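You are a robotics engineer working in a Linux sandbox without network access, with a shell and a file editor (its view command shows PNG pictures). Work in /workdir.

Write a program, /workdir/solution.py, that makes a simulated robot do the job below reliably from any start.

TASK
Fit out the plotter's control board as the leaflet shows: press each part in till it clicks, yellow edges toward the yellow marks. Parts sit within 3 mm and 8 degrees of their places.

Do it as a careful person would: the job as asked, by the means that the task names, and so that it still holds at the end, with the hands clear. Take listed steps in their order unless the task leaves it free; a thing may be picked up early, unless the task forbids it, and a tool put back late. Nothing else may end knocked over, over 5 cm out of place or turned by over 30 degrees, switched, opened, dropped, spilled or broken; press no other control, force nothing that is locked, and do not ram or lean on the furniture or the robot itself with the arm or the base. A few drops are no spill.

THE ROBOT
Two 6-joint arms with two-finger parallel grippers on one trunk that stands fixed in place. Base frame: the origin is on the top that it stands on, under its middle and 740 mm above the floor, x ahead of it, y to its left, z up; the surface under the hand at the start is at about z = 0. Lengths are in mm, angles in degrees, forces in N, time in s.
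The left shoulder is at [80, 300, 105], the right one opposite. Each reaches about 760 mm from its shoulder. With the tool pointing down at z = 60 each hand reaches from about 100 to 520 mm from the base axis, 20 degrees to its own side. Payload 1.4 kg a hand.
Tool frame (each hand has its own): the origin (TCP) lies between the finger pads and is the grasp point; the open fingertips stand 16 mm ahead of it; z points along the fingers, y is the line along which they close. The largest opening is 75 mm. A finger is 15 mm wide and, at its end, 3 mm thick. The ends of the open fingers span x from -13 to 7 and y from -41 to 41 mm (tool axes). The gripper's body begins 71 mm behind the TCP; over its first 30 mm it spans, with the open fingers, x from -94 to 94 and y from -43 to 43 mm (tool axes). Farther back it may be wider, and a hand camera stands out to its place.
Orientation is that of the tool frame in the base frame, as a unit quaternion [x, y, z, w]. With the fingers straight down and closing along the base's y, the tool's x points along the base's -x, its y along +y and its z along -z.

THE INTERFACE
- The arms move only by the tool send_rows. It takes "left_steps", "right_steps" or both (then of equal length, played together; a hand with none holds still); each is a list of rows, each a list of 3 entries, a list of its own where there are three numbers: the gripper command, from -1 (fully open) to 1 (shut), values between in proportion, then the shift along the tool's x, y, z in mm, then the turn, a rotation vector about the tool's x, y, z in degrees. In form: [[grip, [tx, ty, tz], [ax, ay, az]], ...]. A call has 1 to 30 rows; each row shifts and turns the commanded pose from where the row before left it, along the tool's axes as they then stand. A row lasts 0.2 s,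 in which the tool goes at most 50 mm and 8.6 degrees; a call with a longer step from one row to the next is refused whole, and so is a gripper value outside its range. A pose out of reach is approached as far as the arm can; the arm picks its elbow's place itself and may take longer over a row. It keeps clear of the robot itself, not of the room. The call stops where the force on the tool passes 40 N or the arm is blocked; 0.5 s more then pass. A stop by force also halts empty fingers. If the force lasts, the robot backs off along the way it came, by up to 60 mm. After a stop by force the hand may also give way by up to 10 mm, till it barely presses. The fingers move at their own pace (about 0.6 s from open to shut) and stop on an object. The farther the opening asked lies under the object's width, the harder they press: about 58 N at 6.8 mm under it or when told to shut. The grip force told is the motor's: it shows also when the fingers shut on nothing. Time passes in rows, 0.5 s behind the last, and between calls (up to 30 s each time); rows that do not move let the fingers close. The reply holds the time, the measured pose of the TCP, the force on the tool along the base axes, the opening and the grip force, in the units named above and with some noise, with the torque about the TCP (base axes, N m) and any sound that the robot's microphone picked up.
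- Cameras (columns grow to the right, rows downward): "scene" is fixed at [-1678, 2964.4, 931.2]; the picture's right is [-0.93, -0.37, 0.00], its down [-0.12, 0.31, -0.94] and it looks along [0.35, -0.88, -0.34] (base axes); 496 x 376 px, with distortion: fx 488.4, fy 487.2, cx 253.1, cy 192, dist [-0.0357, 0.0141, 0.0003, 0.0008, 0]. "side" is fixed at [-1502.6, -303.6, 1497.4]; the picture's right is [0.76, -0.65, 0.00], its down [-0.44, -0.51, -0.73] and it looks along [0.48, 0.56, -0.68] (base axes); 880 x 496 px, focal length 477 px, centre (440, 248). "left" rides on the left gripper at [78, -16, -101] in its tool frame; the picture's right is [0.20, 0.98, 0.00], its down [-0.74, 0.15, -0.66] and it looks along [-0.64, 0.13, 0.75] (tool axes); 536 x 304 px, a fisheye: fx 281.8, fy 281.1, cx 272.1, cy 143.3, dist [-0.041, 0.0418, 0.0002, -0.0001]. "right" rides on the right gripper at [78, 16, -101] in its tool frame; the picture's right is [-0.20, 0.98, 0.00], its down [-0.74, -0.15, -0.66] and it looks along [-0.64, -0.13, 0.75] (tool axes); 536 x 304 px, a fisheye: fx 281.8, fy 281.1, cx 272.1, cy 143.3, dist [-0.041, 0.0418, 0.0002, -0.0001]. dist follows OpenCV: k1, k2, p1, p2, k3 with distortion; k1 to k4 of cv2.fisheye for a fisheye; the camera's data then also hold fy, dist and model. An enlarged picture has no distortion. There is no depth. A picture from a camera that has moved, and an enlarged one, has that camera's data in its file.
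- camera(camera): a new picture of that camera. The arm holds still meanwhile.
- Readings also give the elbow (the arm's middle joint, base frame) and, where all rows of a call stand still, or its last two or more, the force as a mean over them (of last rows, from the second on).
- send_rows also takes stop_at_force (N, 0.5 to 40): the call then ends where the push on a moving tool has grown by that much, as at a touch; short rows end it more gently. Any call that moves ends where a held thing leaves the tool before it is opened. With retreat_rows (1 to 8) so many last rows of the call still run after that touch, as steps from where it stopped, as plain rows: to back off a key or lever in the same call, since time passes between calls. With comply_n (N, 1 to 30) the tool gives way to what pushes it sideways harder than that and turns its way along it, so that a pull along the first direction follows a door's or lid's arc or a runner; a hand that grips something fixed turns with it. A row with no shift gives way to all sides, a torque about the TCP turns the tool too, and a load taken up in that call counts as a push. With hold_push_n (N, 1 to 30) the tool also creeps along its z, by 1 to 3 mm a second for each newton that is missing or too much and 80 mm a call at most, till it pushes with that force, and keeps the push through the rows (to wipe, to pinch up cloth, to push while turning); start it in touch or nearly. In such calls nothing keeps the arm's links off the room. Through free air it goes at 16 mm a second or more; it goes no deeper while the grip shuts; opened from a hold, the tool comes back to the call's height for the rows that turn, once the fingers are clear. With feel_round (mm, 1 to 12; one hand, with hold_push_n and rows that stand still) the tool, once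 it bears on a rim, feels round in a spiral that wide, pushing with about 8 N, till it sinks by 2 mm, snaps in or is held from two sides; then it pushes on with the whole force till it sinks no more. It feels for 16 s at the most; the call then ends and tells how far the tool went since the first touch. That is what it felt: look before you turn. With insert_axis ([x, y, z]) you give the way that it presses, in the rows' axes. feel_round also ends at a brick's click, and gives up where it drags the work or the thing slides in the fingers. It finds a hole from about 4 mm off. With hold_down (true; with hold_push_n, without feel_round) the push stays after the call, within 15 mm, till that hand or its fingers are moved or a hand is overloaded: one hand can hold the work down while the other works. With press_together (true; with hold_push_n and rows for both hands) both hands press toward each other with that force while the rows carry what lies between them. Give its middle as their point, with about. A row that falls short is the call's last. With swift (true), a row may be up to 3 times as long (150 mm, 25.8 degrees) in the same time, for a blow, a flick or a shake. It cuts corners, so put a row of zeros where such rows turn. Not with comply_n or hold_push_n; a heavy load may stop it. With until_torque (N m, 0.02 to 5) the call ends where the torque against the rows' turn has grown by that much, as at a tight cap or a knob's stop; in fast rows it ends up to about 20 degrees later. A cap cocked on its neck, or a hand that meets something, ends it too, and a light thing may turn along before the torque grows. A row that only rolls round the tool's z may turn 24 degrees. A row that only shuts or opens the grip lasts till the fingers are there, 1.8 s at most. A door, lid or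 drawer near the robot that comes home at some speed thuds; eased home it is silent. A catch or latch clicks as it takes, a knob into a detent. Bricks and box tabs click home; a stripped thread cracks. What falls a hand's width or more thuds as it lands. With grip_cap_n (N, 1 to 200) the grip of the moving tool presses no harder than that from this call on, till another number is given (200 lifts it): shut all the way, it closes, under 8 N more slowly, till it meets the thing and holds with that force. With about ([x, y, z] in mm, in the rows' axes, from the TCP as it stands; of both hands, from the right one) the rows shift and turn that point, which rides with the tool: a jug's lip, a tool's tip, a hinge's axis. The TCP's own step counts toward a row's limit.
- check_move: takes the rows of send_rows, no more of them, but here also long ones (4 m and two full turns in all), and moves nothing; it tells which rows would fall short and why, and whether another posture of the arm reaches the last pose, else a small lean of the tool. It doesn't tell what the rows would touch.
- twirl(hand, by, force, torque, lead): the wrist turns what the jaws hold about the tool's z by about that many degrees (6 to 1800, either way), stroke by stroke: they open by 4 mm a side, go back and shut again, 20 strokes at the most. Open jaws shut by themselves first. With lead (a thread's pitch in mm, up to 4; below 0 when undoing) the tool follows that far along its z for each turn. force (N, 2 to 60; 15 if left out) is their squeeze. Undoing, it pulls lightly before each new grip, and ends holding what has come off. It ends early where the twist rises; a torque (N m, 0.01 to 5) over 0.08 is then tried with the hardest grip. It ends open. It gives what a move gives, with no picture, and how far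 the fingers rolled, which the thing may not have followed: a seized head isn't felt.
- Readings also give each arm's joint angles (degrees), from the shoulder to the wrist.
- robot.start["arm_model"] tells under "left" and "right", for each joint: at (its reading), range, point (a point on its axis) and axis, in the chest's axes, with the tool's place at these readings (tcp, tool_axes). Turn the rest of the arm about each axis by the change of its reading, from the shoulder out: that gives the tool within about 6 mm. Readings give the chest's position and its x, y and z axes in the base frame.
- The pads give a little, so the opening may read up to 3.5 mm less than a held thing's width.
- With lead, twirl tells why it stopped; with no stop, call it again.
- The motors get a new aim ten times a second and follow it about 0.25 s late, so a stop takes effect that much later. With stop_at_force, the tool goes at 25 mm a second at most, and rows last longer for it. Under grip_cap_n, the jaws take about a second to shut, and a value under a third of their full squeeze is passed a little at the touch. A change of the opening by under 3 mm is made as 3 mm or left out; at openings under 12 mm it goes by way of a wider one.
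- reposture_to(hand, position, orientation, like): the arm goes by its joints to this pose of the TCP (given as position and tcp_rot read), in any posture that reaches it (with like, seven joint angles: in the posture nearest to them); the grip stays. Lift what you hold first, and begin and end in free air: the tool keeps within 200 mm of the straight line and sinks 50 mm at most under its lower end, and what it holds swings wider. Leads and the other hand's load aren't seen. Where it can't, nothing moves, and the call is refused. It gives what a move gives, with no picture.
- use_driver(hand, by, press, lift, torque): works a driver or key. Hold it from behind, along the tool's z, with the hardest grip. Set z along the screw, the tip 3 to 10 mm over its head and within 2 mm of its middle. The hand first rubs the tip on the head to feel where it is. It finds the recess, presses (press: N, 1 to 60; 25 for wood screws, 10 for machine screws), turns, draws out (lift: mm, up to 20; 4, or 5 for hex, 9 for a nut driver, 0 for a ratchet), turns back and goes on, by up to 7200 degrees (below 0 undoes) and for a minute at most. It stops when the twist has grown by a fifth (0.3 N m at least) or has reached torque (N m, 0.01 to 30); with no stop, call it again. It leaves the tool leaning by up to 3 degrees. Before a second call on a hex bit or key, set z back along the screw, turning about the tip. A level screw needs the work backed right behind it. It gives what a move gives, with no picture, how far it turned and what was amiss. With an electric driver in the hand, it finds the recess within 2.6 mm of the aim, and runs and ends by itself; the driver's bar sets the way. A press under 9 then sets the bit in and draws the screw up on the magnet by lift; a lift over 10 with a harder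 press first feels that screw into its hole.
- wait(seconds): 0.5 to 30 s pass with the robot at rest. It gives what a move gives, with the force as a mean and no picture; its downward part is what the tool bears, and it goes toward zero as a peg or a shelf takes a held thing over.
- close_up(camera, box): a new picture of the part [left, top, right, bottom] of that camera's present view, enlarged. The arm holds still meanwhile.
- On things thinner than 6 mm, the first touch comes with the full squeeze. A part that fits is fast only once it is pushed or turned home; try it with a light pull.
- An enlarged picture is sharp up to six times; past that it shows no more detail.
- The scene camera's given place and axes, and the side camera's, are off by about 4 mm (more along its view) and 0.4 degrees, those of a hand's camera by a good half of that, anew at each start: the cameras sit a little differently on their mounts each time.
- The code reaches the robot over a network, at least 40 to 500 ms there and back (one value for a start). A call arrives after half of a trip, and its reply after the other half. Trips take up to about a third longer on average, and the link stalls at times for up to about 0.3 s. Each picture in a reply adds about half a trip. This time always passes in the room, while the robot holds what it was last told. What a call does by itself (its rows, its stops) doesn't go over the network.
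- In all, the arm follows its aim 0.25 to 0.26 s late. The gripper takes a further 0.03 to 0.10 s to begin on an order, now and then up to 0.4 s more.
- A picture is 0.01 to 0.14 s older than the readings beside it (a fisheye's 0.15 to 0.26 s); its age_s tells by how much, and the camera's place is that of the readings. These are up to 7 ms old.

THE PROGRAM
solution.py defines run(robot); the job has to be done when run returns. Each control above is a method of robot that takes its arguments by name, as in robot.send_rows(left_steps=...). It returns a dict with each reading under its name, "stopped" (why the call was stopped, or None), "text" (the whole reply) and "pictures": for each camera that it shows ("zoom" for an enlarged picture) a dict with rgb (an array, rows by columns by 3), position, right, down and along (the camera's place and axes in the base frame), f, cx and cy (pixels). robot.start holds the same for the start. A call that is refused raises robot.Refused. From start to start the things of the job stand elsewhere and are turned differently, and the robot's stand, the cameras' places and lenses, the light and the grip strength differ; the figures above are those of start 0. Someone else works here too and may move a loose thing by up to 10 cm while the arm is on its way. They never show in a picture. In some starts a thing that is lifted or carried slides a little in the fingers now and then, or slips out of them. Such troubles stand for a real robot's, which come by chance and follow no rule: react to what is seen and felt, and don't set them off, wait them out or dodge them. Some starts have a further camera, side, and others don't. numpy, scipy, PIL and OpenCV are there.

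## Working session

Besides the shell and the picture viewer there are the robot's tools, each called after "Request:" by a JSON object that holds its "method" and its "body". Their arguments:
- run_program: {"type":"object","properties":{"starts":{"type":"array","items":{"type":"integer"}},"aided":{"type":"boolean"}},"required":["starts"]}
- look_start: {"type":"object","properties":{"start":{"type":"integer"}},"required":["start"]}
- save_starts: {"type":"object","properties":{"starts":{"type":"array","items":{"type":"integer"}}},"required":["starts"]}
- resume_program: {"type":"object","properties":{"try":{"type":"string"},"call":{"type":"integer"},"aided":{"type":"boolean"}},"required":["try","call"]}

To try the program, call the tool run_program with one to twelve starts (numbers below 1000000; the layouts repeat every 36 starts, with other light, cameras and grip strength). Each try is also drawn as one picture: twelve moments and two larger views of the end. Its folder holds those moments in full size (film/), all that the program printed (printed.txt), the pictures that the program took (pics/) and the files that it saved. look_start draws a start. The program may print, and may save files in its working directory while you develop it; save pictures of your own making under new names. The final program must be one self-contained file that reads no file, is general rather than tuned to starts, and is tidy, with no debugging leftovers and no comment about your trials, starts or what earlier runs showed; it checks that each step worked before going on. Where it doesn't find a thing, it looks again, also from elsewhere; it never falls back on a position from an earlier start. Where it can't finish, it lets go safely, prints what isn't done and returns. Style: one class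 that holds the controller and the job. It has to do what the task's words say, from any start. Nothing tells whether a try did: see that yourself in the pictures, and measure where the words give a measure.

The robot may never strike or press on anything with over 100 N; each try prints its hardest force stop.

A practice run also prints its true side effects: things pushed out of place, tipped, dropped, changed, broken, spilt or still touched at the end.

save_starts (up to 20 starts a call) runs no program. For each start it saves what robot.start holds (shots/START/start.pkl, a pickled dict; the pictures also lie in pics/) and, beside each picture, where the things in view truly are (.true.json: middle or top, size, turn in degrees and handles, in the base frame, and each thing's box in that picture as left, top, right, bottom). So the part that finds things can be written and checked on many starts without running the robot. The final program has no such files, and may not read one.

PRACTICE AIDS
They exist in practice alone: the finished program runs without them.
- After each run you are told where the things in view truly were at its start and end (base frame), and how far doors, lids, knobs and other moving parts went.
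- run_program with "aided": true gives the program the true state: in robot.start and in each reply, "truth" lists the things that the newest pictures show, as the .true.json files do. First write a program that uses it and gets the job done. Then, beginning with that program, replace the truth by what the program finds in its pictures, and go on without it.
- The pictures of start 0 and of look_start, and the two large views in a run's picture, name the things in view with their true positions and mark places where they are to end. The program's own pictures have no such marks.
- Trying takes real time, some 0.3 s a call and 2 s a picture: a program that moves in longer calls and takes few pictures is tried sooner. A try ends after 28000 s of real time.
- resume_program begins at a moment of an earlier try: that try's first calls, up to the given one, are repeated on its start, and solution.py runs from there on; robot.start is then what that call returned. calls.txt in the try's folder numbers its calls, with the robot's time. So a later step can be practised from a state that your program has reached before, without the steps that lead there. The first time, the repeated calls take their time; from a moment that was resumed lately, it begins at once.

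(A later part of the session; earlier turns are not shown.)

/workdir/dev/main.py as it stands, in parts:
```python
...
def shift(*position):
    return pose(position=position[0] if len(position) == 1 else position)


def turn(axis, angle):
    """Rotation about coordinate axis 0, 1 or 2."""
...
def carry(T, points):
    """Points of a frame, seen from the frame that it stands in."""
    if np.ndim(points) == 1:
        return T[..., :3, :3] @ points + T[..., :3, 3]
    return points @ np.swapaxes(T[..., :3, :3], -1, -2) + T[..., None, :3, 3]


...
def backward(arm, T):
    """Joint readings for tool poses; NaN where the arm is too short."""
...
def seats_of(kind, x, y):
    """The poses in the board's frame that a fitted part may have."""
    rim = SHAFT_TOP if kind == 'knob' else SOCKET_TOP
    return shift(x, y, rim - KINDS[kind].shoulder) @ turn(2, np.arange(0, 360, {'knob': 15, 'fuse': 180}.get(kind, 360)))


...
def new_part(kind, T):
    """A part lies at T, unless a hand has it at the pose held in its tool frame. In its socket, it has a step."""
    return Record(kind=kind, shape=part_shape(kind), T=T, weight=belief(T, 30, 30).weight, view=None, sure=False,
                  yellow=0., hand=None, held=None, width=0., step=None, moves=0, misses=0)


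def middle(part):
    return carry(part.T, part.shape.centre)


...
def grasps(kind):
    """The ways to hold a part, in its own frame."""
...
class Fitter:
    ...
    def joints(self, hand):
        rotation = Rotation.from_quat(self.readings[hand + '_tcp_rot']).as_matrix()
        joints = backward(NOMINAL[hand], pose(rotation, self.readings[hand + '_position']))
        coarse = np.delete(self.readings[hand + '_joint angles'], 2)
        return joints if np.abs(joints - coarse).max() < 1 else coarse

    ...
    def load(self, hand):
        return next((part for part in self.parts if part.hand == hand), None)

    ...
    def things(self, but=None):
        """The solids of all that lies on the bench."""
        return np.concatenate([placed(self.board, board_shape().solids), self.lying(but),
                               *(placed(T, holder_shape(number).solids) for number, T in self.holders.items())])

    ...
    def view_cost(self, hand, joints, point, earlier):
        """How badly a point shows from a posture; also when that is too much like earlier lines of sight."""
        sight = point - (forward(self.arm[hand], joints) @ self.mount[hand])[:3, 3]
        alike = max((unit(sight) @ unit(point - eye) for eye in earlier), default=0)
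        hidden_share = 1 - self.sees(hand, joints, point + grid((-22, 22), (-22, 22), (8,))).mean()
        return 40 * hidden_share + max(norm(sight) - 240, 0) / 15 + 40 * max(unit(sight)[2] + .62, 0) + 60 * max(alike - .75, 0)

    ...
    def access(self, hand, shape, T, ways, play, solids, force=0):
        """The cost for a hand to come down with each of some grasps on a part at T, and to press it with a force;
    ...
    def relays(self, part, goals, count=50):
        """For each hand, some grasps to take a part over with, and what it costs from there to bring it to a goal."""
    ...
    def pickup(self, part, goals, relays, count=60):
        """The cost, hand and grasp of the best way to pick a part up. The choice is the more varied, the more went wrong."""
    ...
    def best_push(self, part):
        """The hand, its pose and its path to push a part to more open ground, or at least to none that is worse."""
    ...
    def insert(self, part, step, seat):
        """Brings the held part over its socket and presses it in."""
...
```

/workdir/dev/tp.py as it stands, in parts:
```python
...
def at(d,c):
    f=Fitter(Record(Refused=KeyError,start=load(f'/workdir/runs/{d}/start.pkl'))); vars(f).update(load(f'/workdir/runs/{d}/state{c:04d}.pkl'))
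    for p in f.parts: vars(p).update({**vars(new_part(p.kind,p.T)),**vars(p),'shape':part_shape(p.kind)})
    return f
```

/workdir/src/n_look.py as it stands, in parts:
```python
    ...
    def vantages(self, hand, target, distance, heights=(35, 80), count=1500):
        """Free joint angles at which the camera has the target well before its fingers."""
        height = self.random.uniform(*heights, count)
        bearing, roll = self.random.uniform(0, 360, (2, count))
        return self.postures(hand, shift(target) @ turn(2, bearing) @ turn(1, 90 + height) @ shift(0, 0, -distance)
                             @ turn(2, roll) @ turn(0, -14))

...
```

View /tmp/a.png

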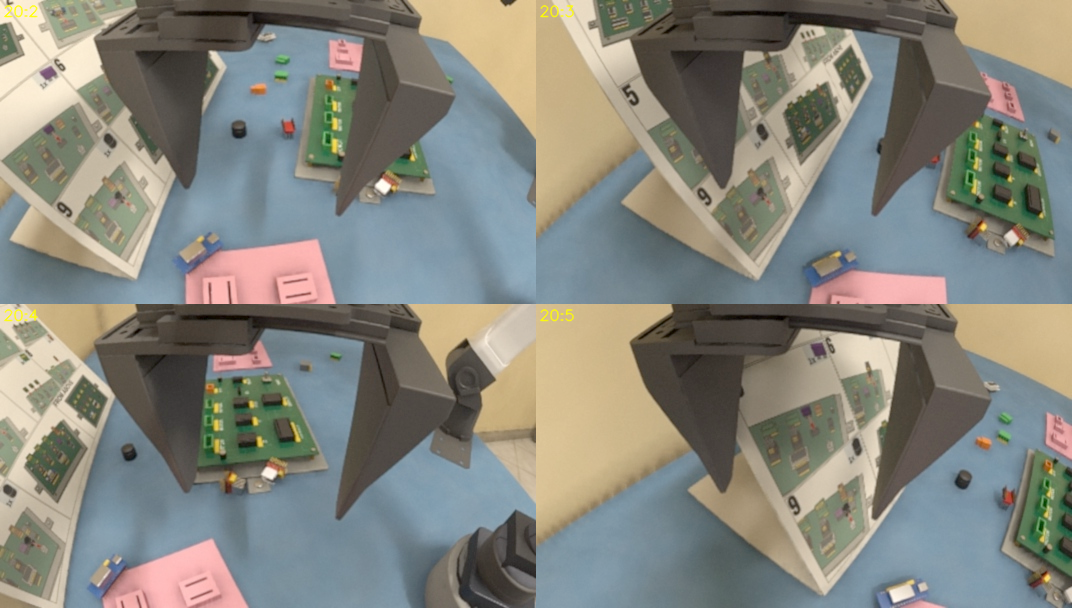

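```bash
cd /workdir/dev; cat > /tmp/t7.py <<'E'
import sys; sys.path.insert(0,'/workdir/dev')
from tp import *
d='044_start28'
c=int(sorted(glob.glob(f'/workdir/runs/{d}/state*.pkl'))[-1][-8:-4]); f=at(d,c)
print([t for t in f.known if 'display' in t['name']])
for fn in glob.glob(f'/workdir/runs/{d}/view*.pkl'):
    v=load(fn)
    if any('display' in t['name'] for t in v.truth or []): print(fn,v.hand,v.joints.round(), [t for t in v.truth if 'display' in t['name']][0].get('box'))
E
python3 /tmp/t7.py; ls ../runs/044_start28 | grep -v "view\|state"; ls ../runs/044_start28/film | head -20
```

```text
[{'name': 'display module', 'centre': [-21.0, -308.0, 8.0], 'size': [38.0, 29.0, 16.0], 'yaw': 61.0, 'tilt': 0, 'foot_top_z': [0.0, 17.0]}]
/workdir/runs/044_start28/view238.pkl left [-63. -16. 130.  83.  90.  10.] None
/workdir/runs/044_start28/view1012.pkl right [ 47.  -2. 110.  85.  44.  65.] None
/workdir/runs/044_start28/view225.pkl right [-76. -16. 111.  81.  74.  10.] None
/workdir/runs/044_start28/view551.pkl left [63. 25. 60. 81. 63. 91.] None
/workdir/runs/044_start28/view290.pkl left [ 29.  -5. 137.  25.  46.  75.] None
/workdir/runs/044_start28/view907.pkl left [ 68.  17. 100.  74.  55. -38.] None
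/workdir/runs/044_start28/view654.pkl right [44. 25. 62. 76. 43. 99.] None
/workdir/runs/044_start28/view380.pkl left [ 54.  10. 118.  64.  50. 108.] None
/workdir/runs/044_start28/view955.pkl left [ 9. -8. 98. 80. 41. 87.] None
/workdir/runs/044_start28/view924.pkl right [59. 50. 45. 83. 37. 69.] None
/workdir/runs/044_start28/view556.pkl left [-20. -19. 114.  76. 109. -41.] None
/workdir/runs/044_start28/view445.pkl right [59. 15. 95. 74. 82. 55.] None
/workdir/runs/044_start28/view589.pkl right [-44.  -1.  96.  75.  45. 110.] None
/workdir/runs/044_start28/view891.pkl left [ 90. -12. 145.  24. 129. -97.] None
/workdir/runs/044_start28/view859.pkl left [ 41. -52. 137.  72.  43. 109.] None
/workdir/runs/044_start28/view416.pkl left [  83.  -38.  146.   57.  144. -105.] None
/workdir/runs/044_start28/view176.pkl right [-124.   -7.  101.   77.   55.   86.] None
/workdir/runs/044_start28/view1053.pkl left [ 75.   6.  99.  71. 144. -92.] None
/workdir/runs/044_start28/view403.pkl left [76. 37. 56. 67. 71. 47.] None
/workdir/runs/044_start28/view261.pkl left [ 57.  13. 113.  71.  54.  92.] None
/workdir/runs/044_start28/view747.pkl left [-37.  23. 105.  80. 125. -52.] None
/workdir/runs/044_start28/view397.pkl right [ 19.   8. 104.  80.  68. -48.] None
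/workdir/runs/044_start28/view502.pkl right [-12.  18.  80.  81.  54.  78.] None
/workdir/runs/044_start28/view504.pkl left [ 64.  48.  59.  75.  48. 112.] None
/workdir/runs/044_start28/view913.pkl right [-23.   5.  86.  80.  90. -91.] None
/workdir/runs/044_start28/view457.pkl right [-65. -20. 129.  84.  88.   2.] None
/workdir/runs/044_start28/view198.pkl left [  84.   25.   88.   82.  118. -107.] None
/workdir/runs/044_start28/view209.pkl left [-7. 23. 79. 69. 26. 96.] None
/workdir/runs/044_start28/view526.pkl right [68. 21. 94. 80. 66. 12.] None
/workdir/runs/044_start28/view455.pkl right [-51.  16.  66.  74.  70. 112.] None
/workdir/runs/044_start28/view682.pkl left [ 52.  18. 108.  73.  52.  31.] None
/workdir/runs/044_start28/view684.pkl right [-52.  32.  58.  74.  49. 104.] None
/workdir/runs/044_start28/view1021.pkl right [ 31.  -0. 127.  77.  26.  70.] None
/workdir/runs/044_start28/view325.pkl right [-29.  13.  88.  70.  55. 104.] None
/workdir/runs/044_start28/view1040.pkl right [ 57.  -5. 118.  55. 116.  53.] None
/workdir/runs/044_start28/view1025.pkl right [ 59.  40.  69.  75.  35. 103.] None
/workdir/runs/044_start28/view543.pkl left [43. -0. 83. 70. 85. 92.] None
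/workdir/runs/044_start28/view432.pkl left [ 60.  -1. 110.  59.  74. -11.] None
/workdir/runs/044_start28/view1109.pkl right [ 74. -44. 138.  50. 109.  45.] None
/workdir/runs/044_start28/view745.pkl left [-41.   6. 116.  66. 118. -18.] None
/workdir/runs/044_start28/view204.pkl left [-68. -10. 121.  63.  81. -80.] None
/workdir/runs/044_start28/view686.pkl left [ 65.  22. 107.   9.  47.  75.] None
/workdir/runs/044_start28/view493.pkl right [ 67.  10. 108.  32.  62. 101.] None
/workdir/runs/044_start28/view1062.pkl right [ 77.  14. 115.  17.  81. 105.] None
/workdir/runs/044_start28/view492.pkl right [ 33.  -6. 135.  65.  38. 104.] None
/workdir/runs/044_start28/view507.pkl right [ 18.  -0. 100.  52.  65. 114.] None
/workdir/runs/044_start28/view971.pkl left [-29. -10. 124.  81.  77.  62.] None
/workdir/runs/044_start28/view196.pkl left [  83.   16.   90.   75.  153. -108.] None
/workdir/runs/044_start28/view854.pkl right [ 59.  42.  56.  57.  33. 102.] None
/workdir/runs/044_start28/view511.pkl right [ 25.  15.  71.  79.  75. 105.] None
/workdir/runs/044_start28/view013.pkl right [ 31. -47. 137.  65.  75. -94.] None
/workdir/runs/044_start28/view382.pkl left [ -3.  -6. 108.  77.  43.  44.] None
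/workdir/runs/044_start28/view371.pkl left [-41.  -1.  93.  83.  60.  35.] None
/workdir/runs/044_start28/view893.pkl right [  9. -36. 141.  76.  23.  65.] None
/workdir/runs/044_start28/view858.pkl left [ 57.  25. 102.  78.  53.  66.] None
/workdir/runs/044_start28/view464.pkl right [-26.  17.  85.  81.  31.  85.] None
/workdir/runs/044_start28/view391.pkl right [-37.   6. 103.  75.  30.  89.] None
/workdir/runs/044_start28/view1020.pkl right [ 42.  10. 116.  84.  37.  53.] None
/workdir/runs/044_start28/view575.pkl right [ 52.  13. 115.  66.  53.  87.] None
/workdir/runs/044_start28/view957.pkl left [ 54.  -7. 119.  69.  88. 105.] None
/workdir/runs/044_start28/view982.pkl left [ 12.  22.  64.  78.  50. 110.] None
/workdir/runs/044_start28/view579.pkl left [75. 41. 61. 60. 67. 21.] None
/workdir/runs/044_start28/view980.pkl right [-44. -32. 130.  80. 133. -83.] None
/workdir/runs/044_start28/view476.pkl right [-134.  -22.  112.   75.   50.  107.] None
/workdir/runs/044_start28/view1135.pkl left [  59.  -34.  121.   52.   90. -105.] None
/workdir/runs/044_start28/view499.pkl right [55. 52. 50. 84. 38. 92.] None
/workdir/runs/044_start28/view482.pkl left [ 32.   7. 121.  76. 149. -69.] None
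/workdir/runs/044_start28/view475.pkl right [ 60.  32.  64.  63.  43. 112.] None
/workdir/runs/044_start28/view239.pkl right [ 55.  66.  36.  60.  18. 106.] None
/workdir/runs/044_start28/view243.pkl left [-108.  -20.  130.   54.   92.   59.] None
/workdir/runs/044_start28/view266.pkl left [  83.   26.   91.   79.  124. -102.] None
/workdir/runs/044_start28/view231.pkl left [-49. -37. 136.  73.  24. 105.] None
/workdir/runs/044_start28/view242.pkl right [59. 36. 88. 17. 33. 91.] None
/workdir/runs/044_start28/view680.pkl left [  8.  11.  97.  51.  45. 106.] None
/workdir/runs/044_start28/view404.pkl left [ 79. -14. 128.  84.  99.  35.] None
/workdir/runs/044_start28/view520.pkl right [  62.   31.   64.   81.  138. -110.] None
/workdir/runs/044_start28/view245.pkl left [-67. -19. 143.  46. 124. -91.] None
/workdir/runs/044_start28/view1024.pkl right [52. 33. 75. 68. 34. 96.] None
/workdir/runs/044_start28/view488.pkl right [13. 22. 63. 83. 77. 97.] None
/workdir/runs/044_start28/view959.pkl right [60. 36. 59. 83. 43. 80.] None
/workdir/runs/044_start28/view275.pkl left [-53. -41. 138.  71.  23.  87.] None
/workdir/runs/044_start28/view213.pkl left [51. 27. 71. 79. 28. 79.] None
/workdir/runs/044_start28/view578.pkl left [ -8. -21. 141.  65.  52.  32.] None
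/workdir/runs/044_start28/view378.pkl left [ 45. -41. 146.  58.  45.  42.] None
/workdir/runs/044_start28/view182.pkl right [-53. -21. 125.  51.  45. 113.] None
/workdir/runs/044_start28/view299.pkl right [-26.  20.  85.  78.  29.  95.] None
/workdir/runs/044_start28/view442.pkl left [38. 18. 99. 76. 59.  7.] None
/workdir/runs/044_start28/view990.pkl left [ 53.  -6. 116.  82.  49.  32.] None
/workdir/runs/044_start28/view387.pkl right [ 63.  26. 103.   4.  42.  99.] None
/workdir/runs/044_start28/view960.pkl right [60. 36. 59. 83. 43. 80.] None
/workdir/runs/044_start28/view1060.pkl right [-75.  14.  87.  74.  66.  57.] None
/workdir/runs/044_start28/view565.pkl left [ 49.  -1. 135.  57.  45.  78.] None
/workdir/runs/044_start28/view205.pkl left [-24.   3. 129.  61. 131. -78.] None
/workdir/runs/044_start28/view553.pkl right [ 72.   1. 114.  56. 149. -94.] None
/workdir/runs/044_start28/view774.pkl right [39. 13. 77. 78. 45. 79.] None
/workdir/runs/044_start28/view012.pkl right [  80.   10.  110.   77.  119. -109.] None
/workdir/runs/044_start28/view1160.pkl right [  5.  -4. 134.  82.  81.   9.] None
/workdir/runs/044_start28/view497.pkl right [ 54. -15. 126.  83.  93.  46.] None
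/workdir/runs/044_start28/view1046.pkl left [ 54.  -2. 122.  76.  88.   1.] None
/workdir/runs/044_start28/view530.pkl left [ 49. -18. 130.  84.  79. -31.] None
/workdir/runs/044_start28/view208.pkl left [-7. 23. 79. 69. 26. 96.] None
/workdir/runs/044_start28/view294.pkl left [ 62.  12. 109.  75.  61. 111.] None
/workdir/runs/044_start28/view286.pkl right [  45.    3.   90.   84.  132. -107.] None
/workdir/runs/044_start28/view584.pkl left [ 35.  27.  56.  83.  99. -76.] None
/workdir/runs/044_start28/view384.pkl left [-73. -15. 129.  83.  83. -19.] None
/workdir/runs/044_start28/view1008.pkl right [ 53.   3. 113.  81.  41.  44.] None
/workdir/runs/044_start28/view573.pkl right [ 51. -16. 132.  60.  48.  85.] None
/workdir/runs/044_start28/view217.pkl right [-41.   8.  89.  67.  49. 111.] None
/workdir/runs/044_start28/view934.pkl left [  48.   36.   51.   82.  117. -113.] None
/workdir/runs/044_start28/view921.pkl right [ 67.  19.  96.  80.  59. -43.] None
/workdir/runs/044_start28/view517.pkl right [-61. -43. 116.  82.  89. 104.] None
/workdir/runs/044_start28/view195.pkl left [-42. -18. 131.  83.  98.  16.] None
/workdir/runs/044_start28/view738.pkl left [  36.    4.  104.   70.  123. -113.] None
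/workdir/runs/044_start28/view943.pkl left [ 34.  29.  45.  83.  64. 109.] None
/workdir/runs/044_start28/view1088.pkl right [ 19.  17. 106.  66.  77. -98.] None
/workdir/runs/044_start28/view1022.pkl right [ 31.  -0. 127.  77.  26.  70.] None
/workdir/runs/044_start28/view567.pkl left [ 64.   8. 111.  67.  58.   5.] None
/workdir/runs/044_start28/view485.pkl right [-39.  16. 103.  74.  31.  88.] None
/workdir/runs/044_start28/view756.pkl right [57. 43. 77. 29. 25. 89.] None
/workdir/runs/044_start28/view110.pkl left [  71.   20.  102.   53.  157. -109.] None
/workdir/runs/044_start28/view396.pkl right [ 11.  -8. 121.  68.  67. -39.] None
/workdir/runs/044_start28/view963.pkl right [-37.  -6. 100.  79.  52.  69.] None
/workdir/runs/044_start28/view688.pkl right [-20.   8.  85.  79.  50.  97.] None
/workdir/runs/044_start28/view892.pkl left [ 97. -26. 153.  34. 131. -89.] None
/workdir/runs/044_start28/view210.pkl left [ 68.  12. 102.  70.  69.  26.] None
/workdir/runs/044_start28/view1105.pkl left [  81.  -39.  126.   49.  118. -100.] None
/workdir/runs/044_start28/view283.pkl right [-35.  -2. 111.  56.  51. 110.] None
/workdir/runs/044_start28/view305.pkl left [ 69.  10.  83.  81. 139. -98.] None
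/workdir/runs/044_start28/view549.pkl left [ 25.  -1. 104.  33.  49. 114.] None
/workdir/runs/044_start28/view500.pkl right [55. 52. 50. 84. 38. 92.] None
/workdir/runs/044_start28/view1087.pkl right [ 18.  13.  99.  76.  78. -98.] None
/workdir/runs/044_start28/view1128.pkl left [ 55.  25.  80.  64.  80. -35.] None
/workdir/runs/044_start28/view890.pkl right [ 78. -29. 141.  44.  83.  56.] None
/workdir/runs/044_start28/view812.pkl left [47. 38. 80. 74. 20. 67.] None
/workdir/runs/044_start28/view965.pkl left [80. 36. 66. 63. 83. 53.] None
/workdir/runs/044_start28/view505.pkl right [-44.  -5. 114.  43.  43.  92.] None
/workdir/runs/044_start28/view918.pkl left [ 62.   5.  92.  54.  44. 114.] None
/workdir/runs/044_start28/view501.pkl right [-12.  18.  80.  81.  54.  78.] None
/workdir/runs/044_start28/view954.pkl left [ 48.   3. 109.  70.  78.  21.] None
/workdir/runs/044_start28/view591.pkl left [ 16.  24.  86.  48.  33. 103.] None
/workdir/runs/044_start28/view576.pkl right [  6.  13.  85.  69.  58. 104.] None
/workdir/runs/044_start28/view664.pkl left [ 59.  24. 103.  75.  51.  67.] None
/workdir/runs/044_start28/view1095.pkl left [ 67.  46.  45.  75.  82. -23.] None
/workdir/runs/044_start28/view1117.pkl right [ 21.   4. 112.  69.  91.  -5.] None
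/workdir/runs/044_start28/view938.pkl right [50. 26. 85. 64. 69. 25.] None
/workdir/runs/044_start28/view748.pkl left [-53.  -7. 108.  78. 106. -80.] None
/workdir/runs/044_start28/view1026.pkl right [ 59.  40.  69.  75.  35. 103.] None
/workdir/runs/044_start28/view961.pkl right [67. 26. 81. 58. 59. 43.] None
/workdir/runs/044_start28/view1031.pkl right [63. 39. 81. 45. 44. 39.] None
/workdir/runs/044_start28/view376.pkl right [ -7.  -4. 103.  72. 134. -86.] None
/workdir/runs/044_start28/view383.pkl left [ -3.  -6. 108.  77.  43.  44.] None
/workdir/runs/044_start28/view190.pkl right [ 11.  27.  67.  79.  62. 102.] None
/workdir/runs/044_start28/view528.pkl left [-10. -32. 130.  81. 121. -76.] None
/workdir/runs/044_start28/view186.pkl left [ 51.  -6. 138.  51.  47.  88.] None
/workdir/runs/044_start28/view252.pkl left [-53.  -9. 109.  77. 105. -75.] None
/workdir/runs/044_start28/view328.pkl right [-89. -27. 113.  68.  82.  75.] None
/workdir/runs/044_start28/view778.pkl left [ 60.   9.  93.  68.  44. 105.] None
/workdir/runs/044_start28/view447.pkl left [ 74.   3. 105.  67. 100.  26.] None
/workdir/runs/044_start28/view663.pkl left [ 66.  -9. 126.  54.  62.   9.] None
/workdir/runs/044_start28/view665.pkl left [ 64.  46.  64.  71.  48. 101.] None
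/workdir/runs/044_start28/view181.pkl left [ 66. -22. 137.  84. 143. -89.] None
/workdir/runs/044_start28/view309.pkl right [-31.   2. 120.  47.  40. 110.] None
/workdir/runs/044_start28/view480.pkl left [ 32.   7. 121.  76. 149. -69.] None
/workdir/runs/044_start28/view862.pkl right [  41.  -44.  128.   78.  136. -105.] None
/workdir/runs/044_start28/view221.pkl right [ 51. -19.  97.  83.  76.  69.] None
/workdir/runs/044_start28/view468.pkl left [ 64.  32.  73.  53.  82. -93.] None
/workdir/runs/044_start28/view1167.pkl right [ 39.  -4. 117.  74.  91.  38.] None
/workdir/runs/044_start28/view695.pkl right [-33.  12. 103.  57.  37. 106.] None
/workdir/runs/044_start28/view874.pkl right [ -4.  -1. 100.  63.  46. 103.] None
/workdir/runs/044_start28/view539.pkl right [-6. 15. 90. 74. 55. 92.] None
/workdir/runs/044_start28/view559.pkl right [-52.  14.  91.  61.  36.  87.] None
/workdir/runs/044_start28/view522.pkl right [ 70.  33.  85.  67. 152. -99.] None
/workdir/runs/044_start28/view381.pkl left [22. 27. 99. 66. 40. 70.] None
/workdir/runs/044_start28/view244.pkl left [-102.  -26.  136.   50.   83.  -95.] None
/workdir/runs/044_start28/view411.pkl right [51. 20. 85. 67. 32. 90.] None
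/workdir/runs/044_start28/view917.pkl left [ 62.   5.  92.  54.  44. 114.] None
/workdir/runs/044_start28/view1006.pkl right [ 75.  16.  96.  79.  70. -44.] None
/workdir/runs/044_start28/view057.pkl left [ 12.  35.  62.  77.  44. 101.] None
/workdir/runs/044_start28/view281.pkl right [ 46.  10. 108.  52.  28.  80.] None
/workdir/runs/044_start28/view1067.pkl left [ 62. -12. 120.  67. 139. -96.] None
/workdir/runs/044_start28/view905.pkl right [ -36.    8.   94.   81.  123. -109.] None
/workdir/runs/044_start28/view278.pkl left [  69.  -43.  136.   75.  133. -109.] None
/workdir/runs/044_start28/view005.pkl left [ 37.  19. 108.  49.  47.  88.] None
/workdir/runs/044_start28/view1082.pkl right [ 43.  -3. 119.  59.  80. -46.] None
/workdir/runs/044_start28/view572.pkl right [ 51. -16. 132.  60.  48.  85.] None
/workdir/runs/044_start28/view458.pkl left [ 64.  32.  79.  47.  47. 108.] None
< truncated lines 188-643 >
...t28/view237.pkl left [-51. -20. 115.  80.  51.  42.] None
/workdir/runs/044_start28/view295.pkl left [ 63.  -3. 123.  49.  61.  43.] None
/workdir/runs/044_start28/view519.pkl right [  62.   31.   64.   81.  138. -110.] None
/workdir/runs/044_start28/view852.pkl right [  6.  -3. 121.  79. 157. -68.] None
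/workdir/runs/044_start28/view881.pkl left [ 111.  -34.  117.   72.  114. -101.] None
/workdir/runs/044_start28/view1112.pkl left [ 51.  17.  99.  52.  79. -38.] None
/workdir/runs/044_start28/view592.pkl left [ 57. -51. 151.  50.  52.  72.] None
/workdir/runs/044_start28/view418.pkl left [  -2.  -48.  131.   76.  126. -102.] None
/workdir/runs/044_start28/view851.pkl left [116. -24. 138.  74. 148. -97.] None
/workdir/runs/044_start28/view687.pkl right [-20.   8.  85.  79.  50.  97.] None
/workdir/runs/044_start28/view1073.pkl left [ 34.  23.  88.  71.  91. -63.] None
/workdir/runs/044_start28/view224.pkl left [ -7.   6. 111.  57.  43.  81.] None
/workdir/runs/044_start28/view306.pkl right [  4.  17.  76.  72.  59. 114.] None
/workdir/runs/044_start28/view656.pkl right [   1.  -37.  134.   80.  143. -113.] None
/workdir/runs/044_start28/view876.pkl left [  84.   39.   60.   72.   78. -106.] None
/workdir/runs/044_start28/view566.pkl left [ 64.   8. 111.  67.  58.   5.] None
/workdir/runs/044_start28/view236.pkl left [-51. -20. 115.  80.  51.  42.] None
/workdir/runs/044_start28/view444.pkl right [41. 24. 99. 79. 57. 85.] None
/workdir/runs/044_start28/view1033.pkl left [ 82. -10. 136.  57.  91. -86.] None
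/workdir/runs/044_start28/view1014.pkl left [-45. -13. 131.  78.  62.   1.] None
/workdir/runs/044_start28/view191.pkl right [ 11.  27.  67.  79.  62. 102.] None
/workdir/runs/044_start28/view984.pkl right [ 58.  27.  79.  51.  34. 104.] None
/workdir/runs/044_start28/view966.pkl left [ 50.  -3. 131.  48.  44.   7.] None
/workdir/runs/044_start28/view944.pkl left [ 34.  29.  45.  83.  64. 109.] None
/workdir/runs/044_start28/view429.pkl left [ 38. -17. 108.  83.  67.  83.] None
/workdir/runs/044_start28/view260.pkl left [ 57.  13. 113.  71.  54.  92.] None
/workdir/runs/044_start28/view1143.pkl right [ 81. -40. 127.  74. 120.  62.] None
/workdir/runs/044_start28/view761.pkl right [-122.   -8.  111.   74.   59.   26.] None
/workdir/runs/044_start28/view693.pkl right [ -0. -14. 142.  54.  49. 107.] None
/workdir/runs/044_start28/view370.pkl left [ 27.  -7. 144.  60.  29.  76.] None
/workdir/runs/044_start28/view1076.pkl left [ 37.   7. 103.  42.  45.  78.] None
/workdir/runs/044_start28/view254.pkl right [-102.  -12.  114.   77.   59.   51.] None
/workdir/runs/044_start28/view762.pkl right [-122.   -8.  111.   74.   59.   26.] None
/workdir/runs/044_start28/view933.pkl left [  48.   36.   51.   82.  117. -113.] None
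/workdir/runs/044_start28/view1035.pkl left [36.  3. 99. 44. 32. 80.] None
/workdir/runs/044_start28/view1103.pkl left [ 95. -37. 115.  67. 127. -86.] None
/workdir/runs/044_start28/view1054.pkl right [-54.  -8. 117.  71.  45.  49.] None
/workdir/runs/044_start28/view1138.pkl left [ 59.  34.  70.  64.  81. -31.] None
/workdir/runs/044_start28/view681.pkl left [  8.  11.  97.  51.  45. 106.] None
/workdir/runs/044_start28/view737.pkl left [-41. -18. 119.  67.  54.  52.] None
/workdir/runs/044_start28/view514.pkl right [ 52.  -2.  96.  72.  41. 106.] None
/workdir/runs/044_start28/view1017.pkl left [ -8.  -5. 102.  71.  56.  96.] None
/workdir/runs/044_start28/view285.pkl right [  45.    3.   90.   84.  132. -107.] None
/workdir/runs/044_start28/view412.pkl right [51. 20. 85. 67. 32. 90.] None
/workdir/runs/044_start28/view541.pkl left [ 42. -14. 134.  61.  42. 112.] None
/workdir/runs/044_start28/view1149.pkl left [ 77. -17. 139. -27. 140. -60.] None
/workdir/runs/044_start28/view1089.pkl right [ 18.  14.  99.  75.  77. -98.] None
/workdir/runs/044_start28/view866.pkl left [141. -21. 118.  82. 129. -73.] None
/workdir/runs/044_start28/view469.pkl left [ 64.  32.  73.  53.  82. -93.] None
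/workdir/runs/044_start28/view386.pkl right [ 73.   1. 113.  58.  73.  -4.] None
/workdir/runs/044_start28/view1009.pkl right [  7.   1. 118.  51.  78.  85.] None
/workdir/runs/044_start28/view544.pkl right [-45.  19.  87.  79.  44.  93.] None
/workdir/runs/044_start28/view927.pkl right [66. 55. 45. 76. 54. 65.] None
/workdir/runs/044_start28/view454.pkl left [  76.   42.   49.   70.   71. -108.] None
/workdir/runs/044_start28/view312.pkl right [-63. -39. 137.  69.  32.  97.] None
/workdir/runs/044_start28/view220.pkl right [  3.   5.  84.  65.  81. 110.] None
/workdir/runs/044_start28/view1148.pkl right [ 21.  -6. 110.  27.  54.  69.] None
/workdir/runs/044_start28/view229.pkl left [76. 21. 91. 81. 76. 80.] None
/workdir/runs/044_start28/view1037.pkl right [ 74. -26. 103.  70. 113. -99.] None
/workdir/runs/044_start28/view998.pkl right [  5.  13.  75.  79.  52. 104.] None
/workdir/runs/044_start28/view729.pkl right [-39.  46.  56.  82.  37.  87.] None
/workdir/runs/044_start28/view490.pkl right [ 85. -51. 143.  57.  86.  64.] None
/workdir/runs/044_start28/view750.pkl left [-64. -14. 125.  59.  88. -76.] None
/workdir/runs/044_start28/view563.pkl right [ 41.   3. 115.  77. 161. -92.] None
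/workdir/runs/044_start28/view532.pkl left [ 53. -11. 120.  55.  76.  26.] None
/workdir/runs/044_start28/view735.pkl right [-103.    6.   99.   79.   41.   83.] None
/workdir/runs/044_start28/view588.pkl right [-44.  -1.  96.  75.  45. 110.] None
/workdir/runs/044_start28/view1050.pkl left [  6.  23.  94.  76.  65. 110.] None
/workdir/runs/044_start28/view919.pkl right [-68. -10. 122.  63. 107.   2.] None
/workdir/runs/044_start28/view226.pkl left [ 46.  33.  73.  34.  34. 111.] None
/workdir/runs/044_start28/view515.pkl right [-41.  -5.  97.  80.  80.  53.] None
/workdir/runs/044_start28/view1007.pkl right [ 53.   3. 113.  81.  41.  44.] None
/workdir/runs/044_start28/view679.pkl right [48. 33. 83. 55. 53. 75.] None
/workdir/runs/044_start28/view1133.pkl left [  65.  -35.  110.   66.   95. -101.] None
/workdir/runs/044_start28/view542.pkl left [43. -0. 83. 70. 85. 92.] None
/workdir/runs/044_start28/view203.pkl left [-47.  -8. 126.  57. 113. -15.] None
/workdir/runs/044_start28/view920.pkl right [ 57.  14. 115.  64.  45.   2.] None
/workdir/runs/044_start28/view1104.pkl left [ 85. -39. 123.  55. 121. -96.] None
/workdir/runs/044_start28/view478.pkl left [ 15.  18.  76.  67.  47. 104.] None
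/workdir/runs/044_start28/view1038.pkl right [  72.  -26.  106.   67.  112. -100.] None
/workdir/runs/044_start28/view853.pkl right [ 57.   3. 122.  61.  54.  16.] None
/workdir/runs/044_start28/view193.pkl left [ 79.  15.  89.  53.  77. -87.] None
/workdir/runs/044_start28/view274.pkl right [-42. -39. 133.  74.  60. 107.] None
/workdir/runs/044_start28/view914.pkl left [ 71.  11. 107.  74.  56. -46.] None
/workdir/runs/044_start28/view435.pkl left [ 21.   2. 122.  72.  36. 112.] None
/workdir/runs/044_start28/view241.pkl right [59. 36. 88. 17. 33. 91.] None
/workdir/runs/044_start28/view968.pkl right [ 38.   8. 119.  83.  33.  51.] None
/workdir/runs/044_start28/view1090.pkl right [ 46.   2.  95.  35.  61. -65.] None
/workdir/runs/044_start28/view460.pkl left [62. 43. 51. 64. 30. 95.] None
/workdir/runs/044_start28/view1002.pkl left [51. 29. 78. 77. 27. 71.] None
/workdir/runs/044_start28/view438.pkl left [69. 18. 95. 78. 72. 87.] None
/workdir/runs/044_start28/view882.pkl left [ 111.  -34.  117.   72.  114. -101.] None
/workdir/runs/044_start28/view259.pkl left [ 48.   0. 116.  69.  47.  85.] None
/workdir/runs/044_start28/view234.pkl right [  3.  -3.  92.  80. 119. -93.] None
/workdir/runs/044_start28/view277.pkl right [   9.  -18.  124.   78.  126. -101.] None
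/workdir/runs/044_start28/view108.pkl right [-39.  -1. 100.  77.  45. 101.] None
/workdir/runs/044_start28/view188.pkl left [ 50.  -1. 120.  39.  68.  69.] None
/workdir/runs/044_start28/view1157.pkl right [ 70.  -6. 131.  85. 115.  66.] None
/workdir/runs/044_start28/view994.pkl left [ 51. -15. 132.  59.  87.  90.] None
/workdir/runs/044_start28/view395.pkl left [39. 34. 79. 57. 34. 27.] None
/workdir/runs/044_start28/view746.pkl left [ -73.  -47.  154.   39.   83. -114.] None
/workdir/runs/044_start28/view172.pkl right [35. 35. 75. 69. 24. 86.] None
/workdir/runs/044_start28/view004.pkl left [ 32. -17. 147.  14.  43.  87.] None
/workdir/runs/044_start28/view1100.pkl right [  5.  13. 112.  61.  91.  53.] None
/workdir/runs/044_start28/view902.pkl left [ 28. -19. 114.  83.  71.  63.] None
/workdir/runs/044_start28/view557.pkl right [ 44. -23. 144.  49.  42.  40.] None
/workdir/runs/044_start28/view293.pkl left [ 55.  -6. 115.  35.  39. 102.] None
/workdir/runs/044_start28/view985.pkl right [ 58.  27.  79.  51.  34. 104.] None
/workdir/runs/044_start28/view855.pkl right [-26.  -6. 106.  75.  40.  96.] None
/workdir/runs/044_start28/view564.pkl right [ 41.   3. 115.  77. 161. -92.] None
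/workdir/runs/044_start28/view694.pkl right [-33.  12. 103.  57.  37. 106.] None
/workdir/runs/044_start28/view494.pkl left [  5.  29.  83.  49.  40. 111.] None
/workdir/runs/044_start28/view080.pkl left [ 39. -31. 123.  74.  35. 106.] None
/workdir/runs/044_start28/view887.pkl right [58. 17. 79. 74. 40. 91.] None
/workdir/runs/044_start28/view408.pkl left [ 41. -15. 136.  55.  38.  14.] None
/workdir/runs/044_start28/view636.pkl right [ 36.  -9. 105.  58. 102. 108.] None
/workdir/runs/044_start28/view301.pkl left [ 9. 28. 57. 82. 42. 93.] None
/workdir/runs/044_start28/view430.pkl left [64. 36. 71. 37. 40. 75.] None
/workdir/runs/044_start28/view366.pkl right [-117.  -41.  136.   72.   40.  104.] None
/workdir/runs/044_start28/view647.pkl left [ 34.   3.  84.  75.  94. -80.] None
/workdir/runs/044_start28/view1171.pkl left [ 63. -18. 138.  13.  71. -71.] None
/workdir/runs/044_start28/view1061.pkl right [-75.  14.  87.  74.  66.  57.] None
/workdir/runs/044_start28/view258.pkl left [ 68. -34. 133.  60.  65.  44.] None
/workdir/runs/044_start28/view949.pkl right [26. 27. 79. 84. 32. 86.] None
/workdir/runs/044_start28/view1083.pkl left [ 18. -11. 155.  -8.  18. 107.] None
/workdir/runs/044_start28/view1107.pkl left [ 51.  16.  93.  60.  79. -39.] None
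/workdir/runs/044_start28/view657.pkl right [   1.  -37.  134.   80.  143. -113.] None
/workdir/runs/044_start28/view288.pkl right [  71.   -1.  105.   81.   70. -104.] None
/workdir/runs/044_start28/view935.pkl right [-16.  -3. 112.  66.  34.  81.] None
/workdir/runs/044_start28/view666.pkl right [-31.  25.  71.  78.  67.  97.] None
/workdir/runs/044_start28/view1055.pkl right [  60.    1.  103.   66.  128. -100.] None
/workdir/runs/044_start28/view1170.pkl right [ 39.  -2. 122.  68.  92.  39.] None
/workdir/runs/044_start28/view869.pkl left [80. 37. 54. 65. 81. 43.] None
/workdir/runs/044_start28/view479.pkl left [ 44. -20. 131.  84.  75. -41.] None
/workdir/runs/044_start28/view287.pkl right [  71.   -1.  105.   81.   70. -104.] None
/workdir/runs/044_start28/view548.pkl left [ 0. 38. 74. 70. 25. 84.] None
/workdir/runs/044_start28/view1023.pkl right [65. 47. 54. 50. 79. 54.] None
/workdir/runs/044_start28/view1169.pkl left [ 63. -18. 138.  14.  71. -71.] None
/workdir/runs/044_start28/view1172.pkl right [ 29.  -1. 112.  83.  80.  36.] None
/workdir/runs/044_start28/view1110.pkl left [ 52.  17.  99.  52.  79. -38.] None
/workdir/runs/044_start28/view222.pkl right [54. 17. 73. 72. 49. 87.] None
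/workdir/runs/044_start28/view868.pkl right [-28.  36.  56.  80.  63. 103.] None
/workdir/runs/044_start28/view1075.pkl left [ 34.  24.  88.  72.  90. -63.] None
/workdir/runs/044_start28/view952.pkl left [40. 42. 55. 74. 23. 95.] None
/workdir/runs/044_start28/view1139.pkl right [ 81. -40. 127.  74. 121.  62.] None
/workdir/runs/044_start28/view310.pkl right [-31.   2. 120.  47.  40. 110.] None
/workdir/runs/044_start28/view344.pkl left [ 56.  20. 101.  37.  34. 105.] None
/workdir/runs/044_start28/view498.pkl right [ 93. -14. 129.  84. 104.  16.] None
/workdir/runs/044_start28/view1136.pkl left [  60.  -31.  122.   49.   91. -104.] None
/workdir/runs/044_start28/view425.pkl left [ 47. -12. 128.  84.  85.  34.] None
/workdir/runs/044_start28/view996.pkl left [ 17.  -8. 103.  78.  65. 108.] None
/workdir/runs/044_start28/view981.pkl left [ 12.  22.  64.  78.  50. 110.] None
/workdir/runs/044_start28/view757.pkl right [-41.   6. 107.  61.  48. 112.] None
/workdir/runs/044_start28/view1156.pkl left [ 61.  49.  40.  78.  80. -28.] None
/workdir/runs/044_start28/view879.pkl left [124. -36. 129.  67. 122. -98.] None
/workdir/runs/044_start28/view754.pkl left [-32.  -3. 121.  44. 105. -35.] None
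/workdir/runs/044_start28/view233.pkl right [  3.  -3.  92.  80. 119. -93.] None
/workdir/runs/044_start28/view547.pkl left [ 0. 38. 74. 70. 25. 84.] None
/workdir/runs/044_start28/view1056.pkl right [ 64.   5.  97.  83. 144. -89.] None
/workdir/runs/044_start28/view1152.pkl left [ 67.  -6. 131. -30. 129. -59.] None
/workdir/runs/044_start28/view187.pkl left [ 51.  -6. 138.  51.  47.  88.] None
/workdir/runs/044_start28/view466.pkl right [ 11. -11. 124.  58.  81.  44.] None
/workdir/runs/044_start28/view904.pkl left [  1.  -7. 136.  68.  36.  79.] None
/workdir/runs/044_start28/view1003.pkl left [51. 29. 78. 77. 27. 71.] None
/workdir/runs/044_start28/view940.pkl right [ 46.  17. 112.  78.  34.  61.] None
/workdir/runs/044_start28/view1080.pkl right [ 70. -26. 133.  36. 120. -98.] None
/workdir/runs/044_start28/view895.pkl right [-46. -16. 107.  79.  64. 110.] None
/workdir/runs/044_start28/view230.pkl left [-49. -37. 136.  73.  24. 105.] None
/workdir/runs/044_start28/view392.pkl left [100. -26. 133.  62.  93.  87.] None
/workdir/runs/044_start28/view988.pkl right [54. 33. 66. 79. 36. 72.] None
/workdir/runs/044_start28/view420.pkl left [  78.   -1.  114.   49.  151. -113.] None
/workdir/runs/044_start28/view235.pkl right [  41.  -13.  119.   81.   86. -106.] None
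/workdir/runs/044_start28/view970.pkl right [76. 33. 74. 57. 79. 64.] None
/workdir/runs/044_start28/view535.pkl right [72. 25. 93. 41. 71. 96.] None
/workdir/runs/044_start28/view142.pkl right [-50.   9.  96.  79.  39.  84.] None
/workdir/runs/044_start28/view529.pkl left [-10. -32. 130.  81. 121. -76.] None
/workdir/runs/044_start28/view1074.pkl left [ 34.  25.  96.  62.  90. -63.] None
/workdir/runs/044_start28/view481.pkl left [ 32.   7. 121.  76. 149. -69.] None
/workdir/runs/044_start28/view1116.pkl right [ 21.   7. 119.  59.  91.  -5.] None
/workdir/runs/044_start28/view419.pkl left [  78.   -1.  114.   49.  151. -113.] None
/workdir/runs/044_start28/view448.pkl left [ 72. -11. 126.  55.  72.  63.] None
/workdir/runs/044_start28/view758.pkl right [-41.   6. 107.  61.  48. 112.] None
calib.pkl
calls.txt
film
film.png
fits.pkl
log.txt
moves.pkl
pics
printed.txt
solution.py
start.pkl
survey.pkl
00_0s.png
01_119s.png
02_275s.png
03_684s.png
04_1172s.png
05_1606s.png
06_2449s.png
07_3170s.png
08_3902s.png
09_4803s.png
10_5613s.png
11_6867s.png
```

```bash
cd /workdir/dev; cat > /tmp/t7.py <<'E'
import sys; sys.path.insert(0,'/workdir/dev')
from tp import *
d='044_start28'
c=int(sorted(glob.glob(f'/workdir/runs/{d}/state*.pkl'))[-1][-8:-4]); f=at(d,c)
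print(f.arm['right'].errors.round(1), f.board[:2,3])
p=new_part('display',shift(-21,-308,0)@turn(2,61)); f.parts.append(p)
print('gap to FIXED',gap(carry(p.T,p.shape.corners),FIXED).min())
goals=f.board@seats_of(*STEPS[1])
for sb in (0,2,5):
    f.setbacks=sb
    rel=f.relays(p,goals,60); t=time.time(); c,h,w=f.pickup(p,goals,rel,60); print(sb,c,h,w and (backward(f.arm[h],p.T@w.tool).round(),w.width,(p.T@w.tool)[:3,2]))
    for h in SIDE:
        a=f.access(h,p.shape,p.T,grasps('display'),5,f.things(p)); print('  ',h,np.isfinite(a).sum(),a.min())
    try:
        h,tool,path=f.best_push(p); print('   push',h,backward(f.arm[h],tool).round(),path)
    except Setback as e: print('   ',e)
f.setbacks=0
pt=middle(p)
for h in SIDE:
    for dist in (205,270,340):
        P=f.vantages(h,pt,dist,(42,75),500); print(h,dist,len(P),sorted(np.round([f.view_cost(h,j,pt,()) for j in P]))[:5])
E
python3 /tmp/t7.py
```

```text
[-0.6  1.1  0.3 -6.9 -1.9 -0.1  0.1  0.1  0.4 -8.  -2.6  4.6  0.4 -1.6] [243.1 -68.5]
gap to FIXED -1.0754174
0 inf None None
   left 0 inf
   right 0 inf
    the display is out of reach
2 inf None None
   left 0 inf
   right 0 inf
    the display is out of reach
5 inf None None
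   left 0 inf
   right 0 inf
   push right [-135.   -7.  142.   72.  107.   40.] [-6.4 26.7  0. ]
left 205 0 []
left 270 0 []
left 340 2 [np.float64(27.0), np.float64(27.0)]
right 205 0 []
right 270 0 []
right 340 0 []
```

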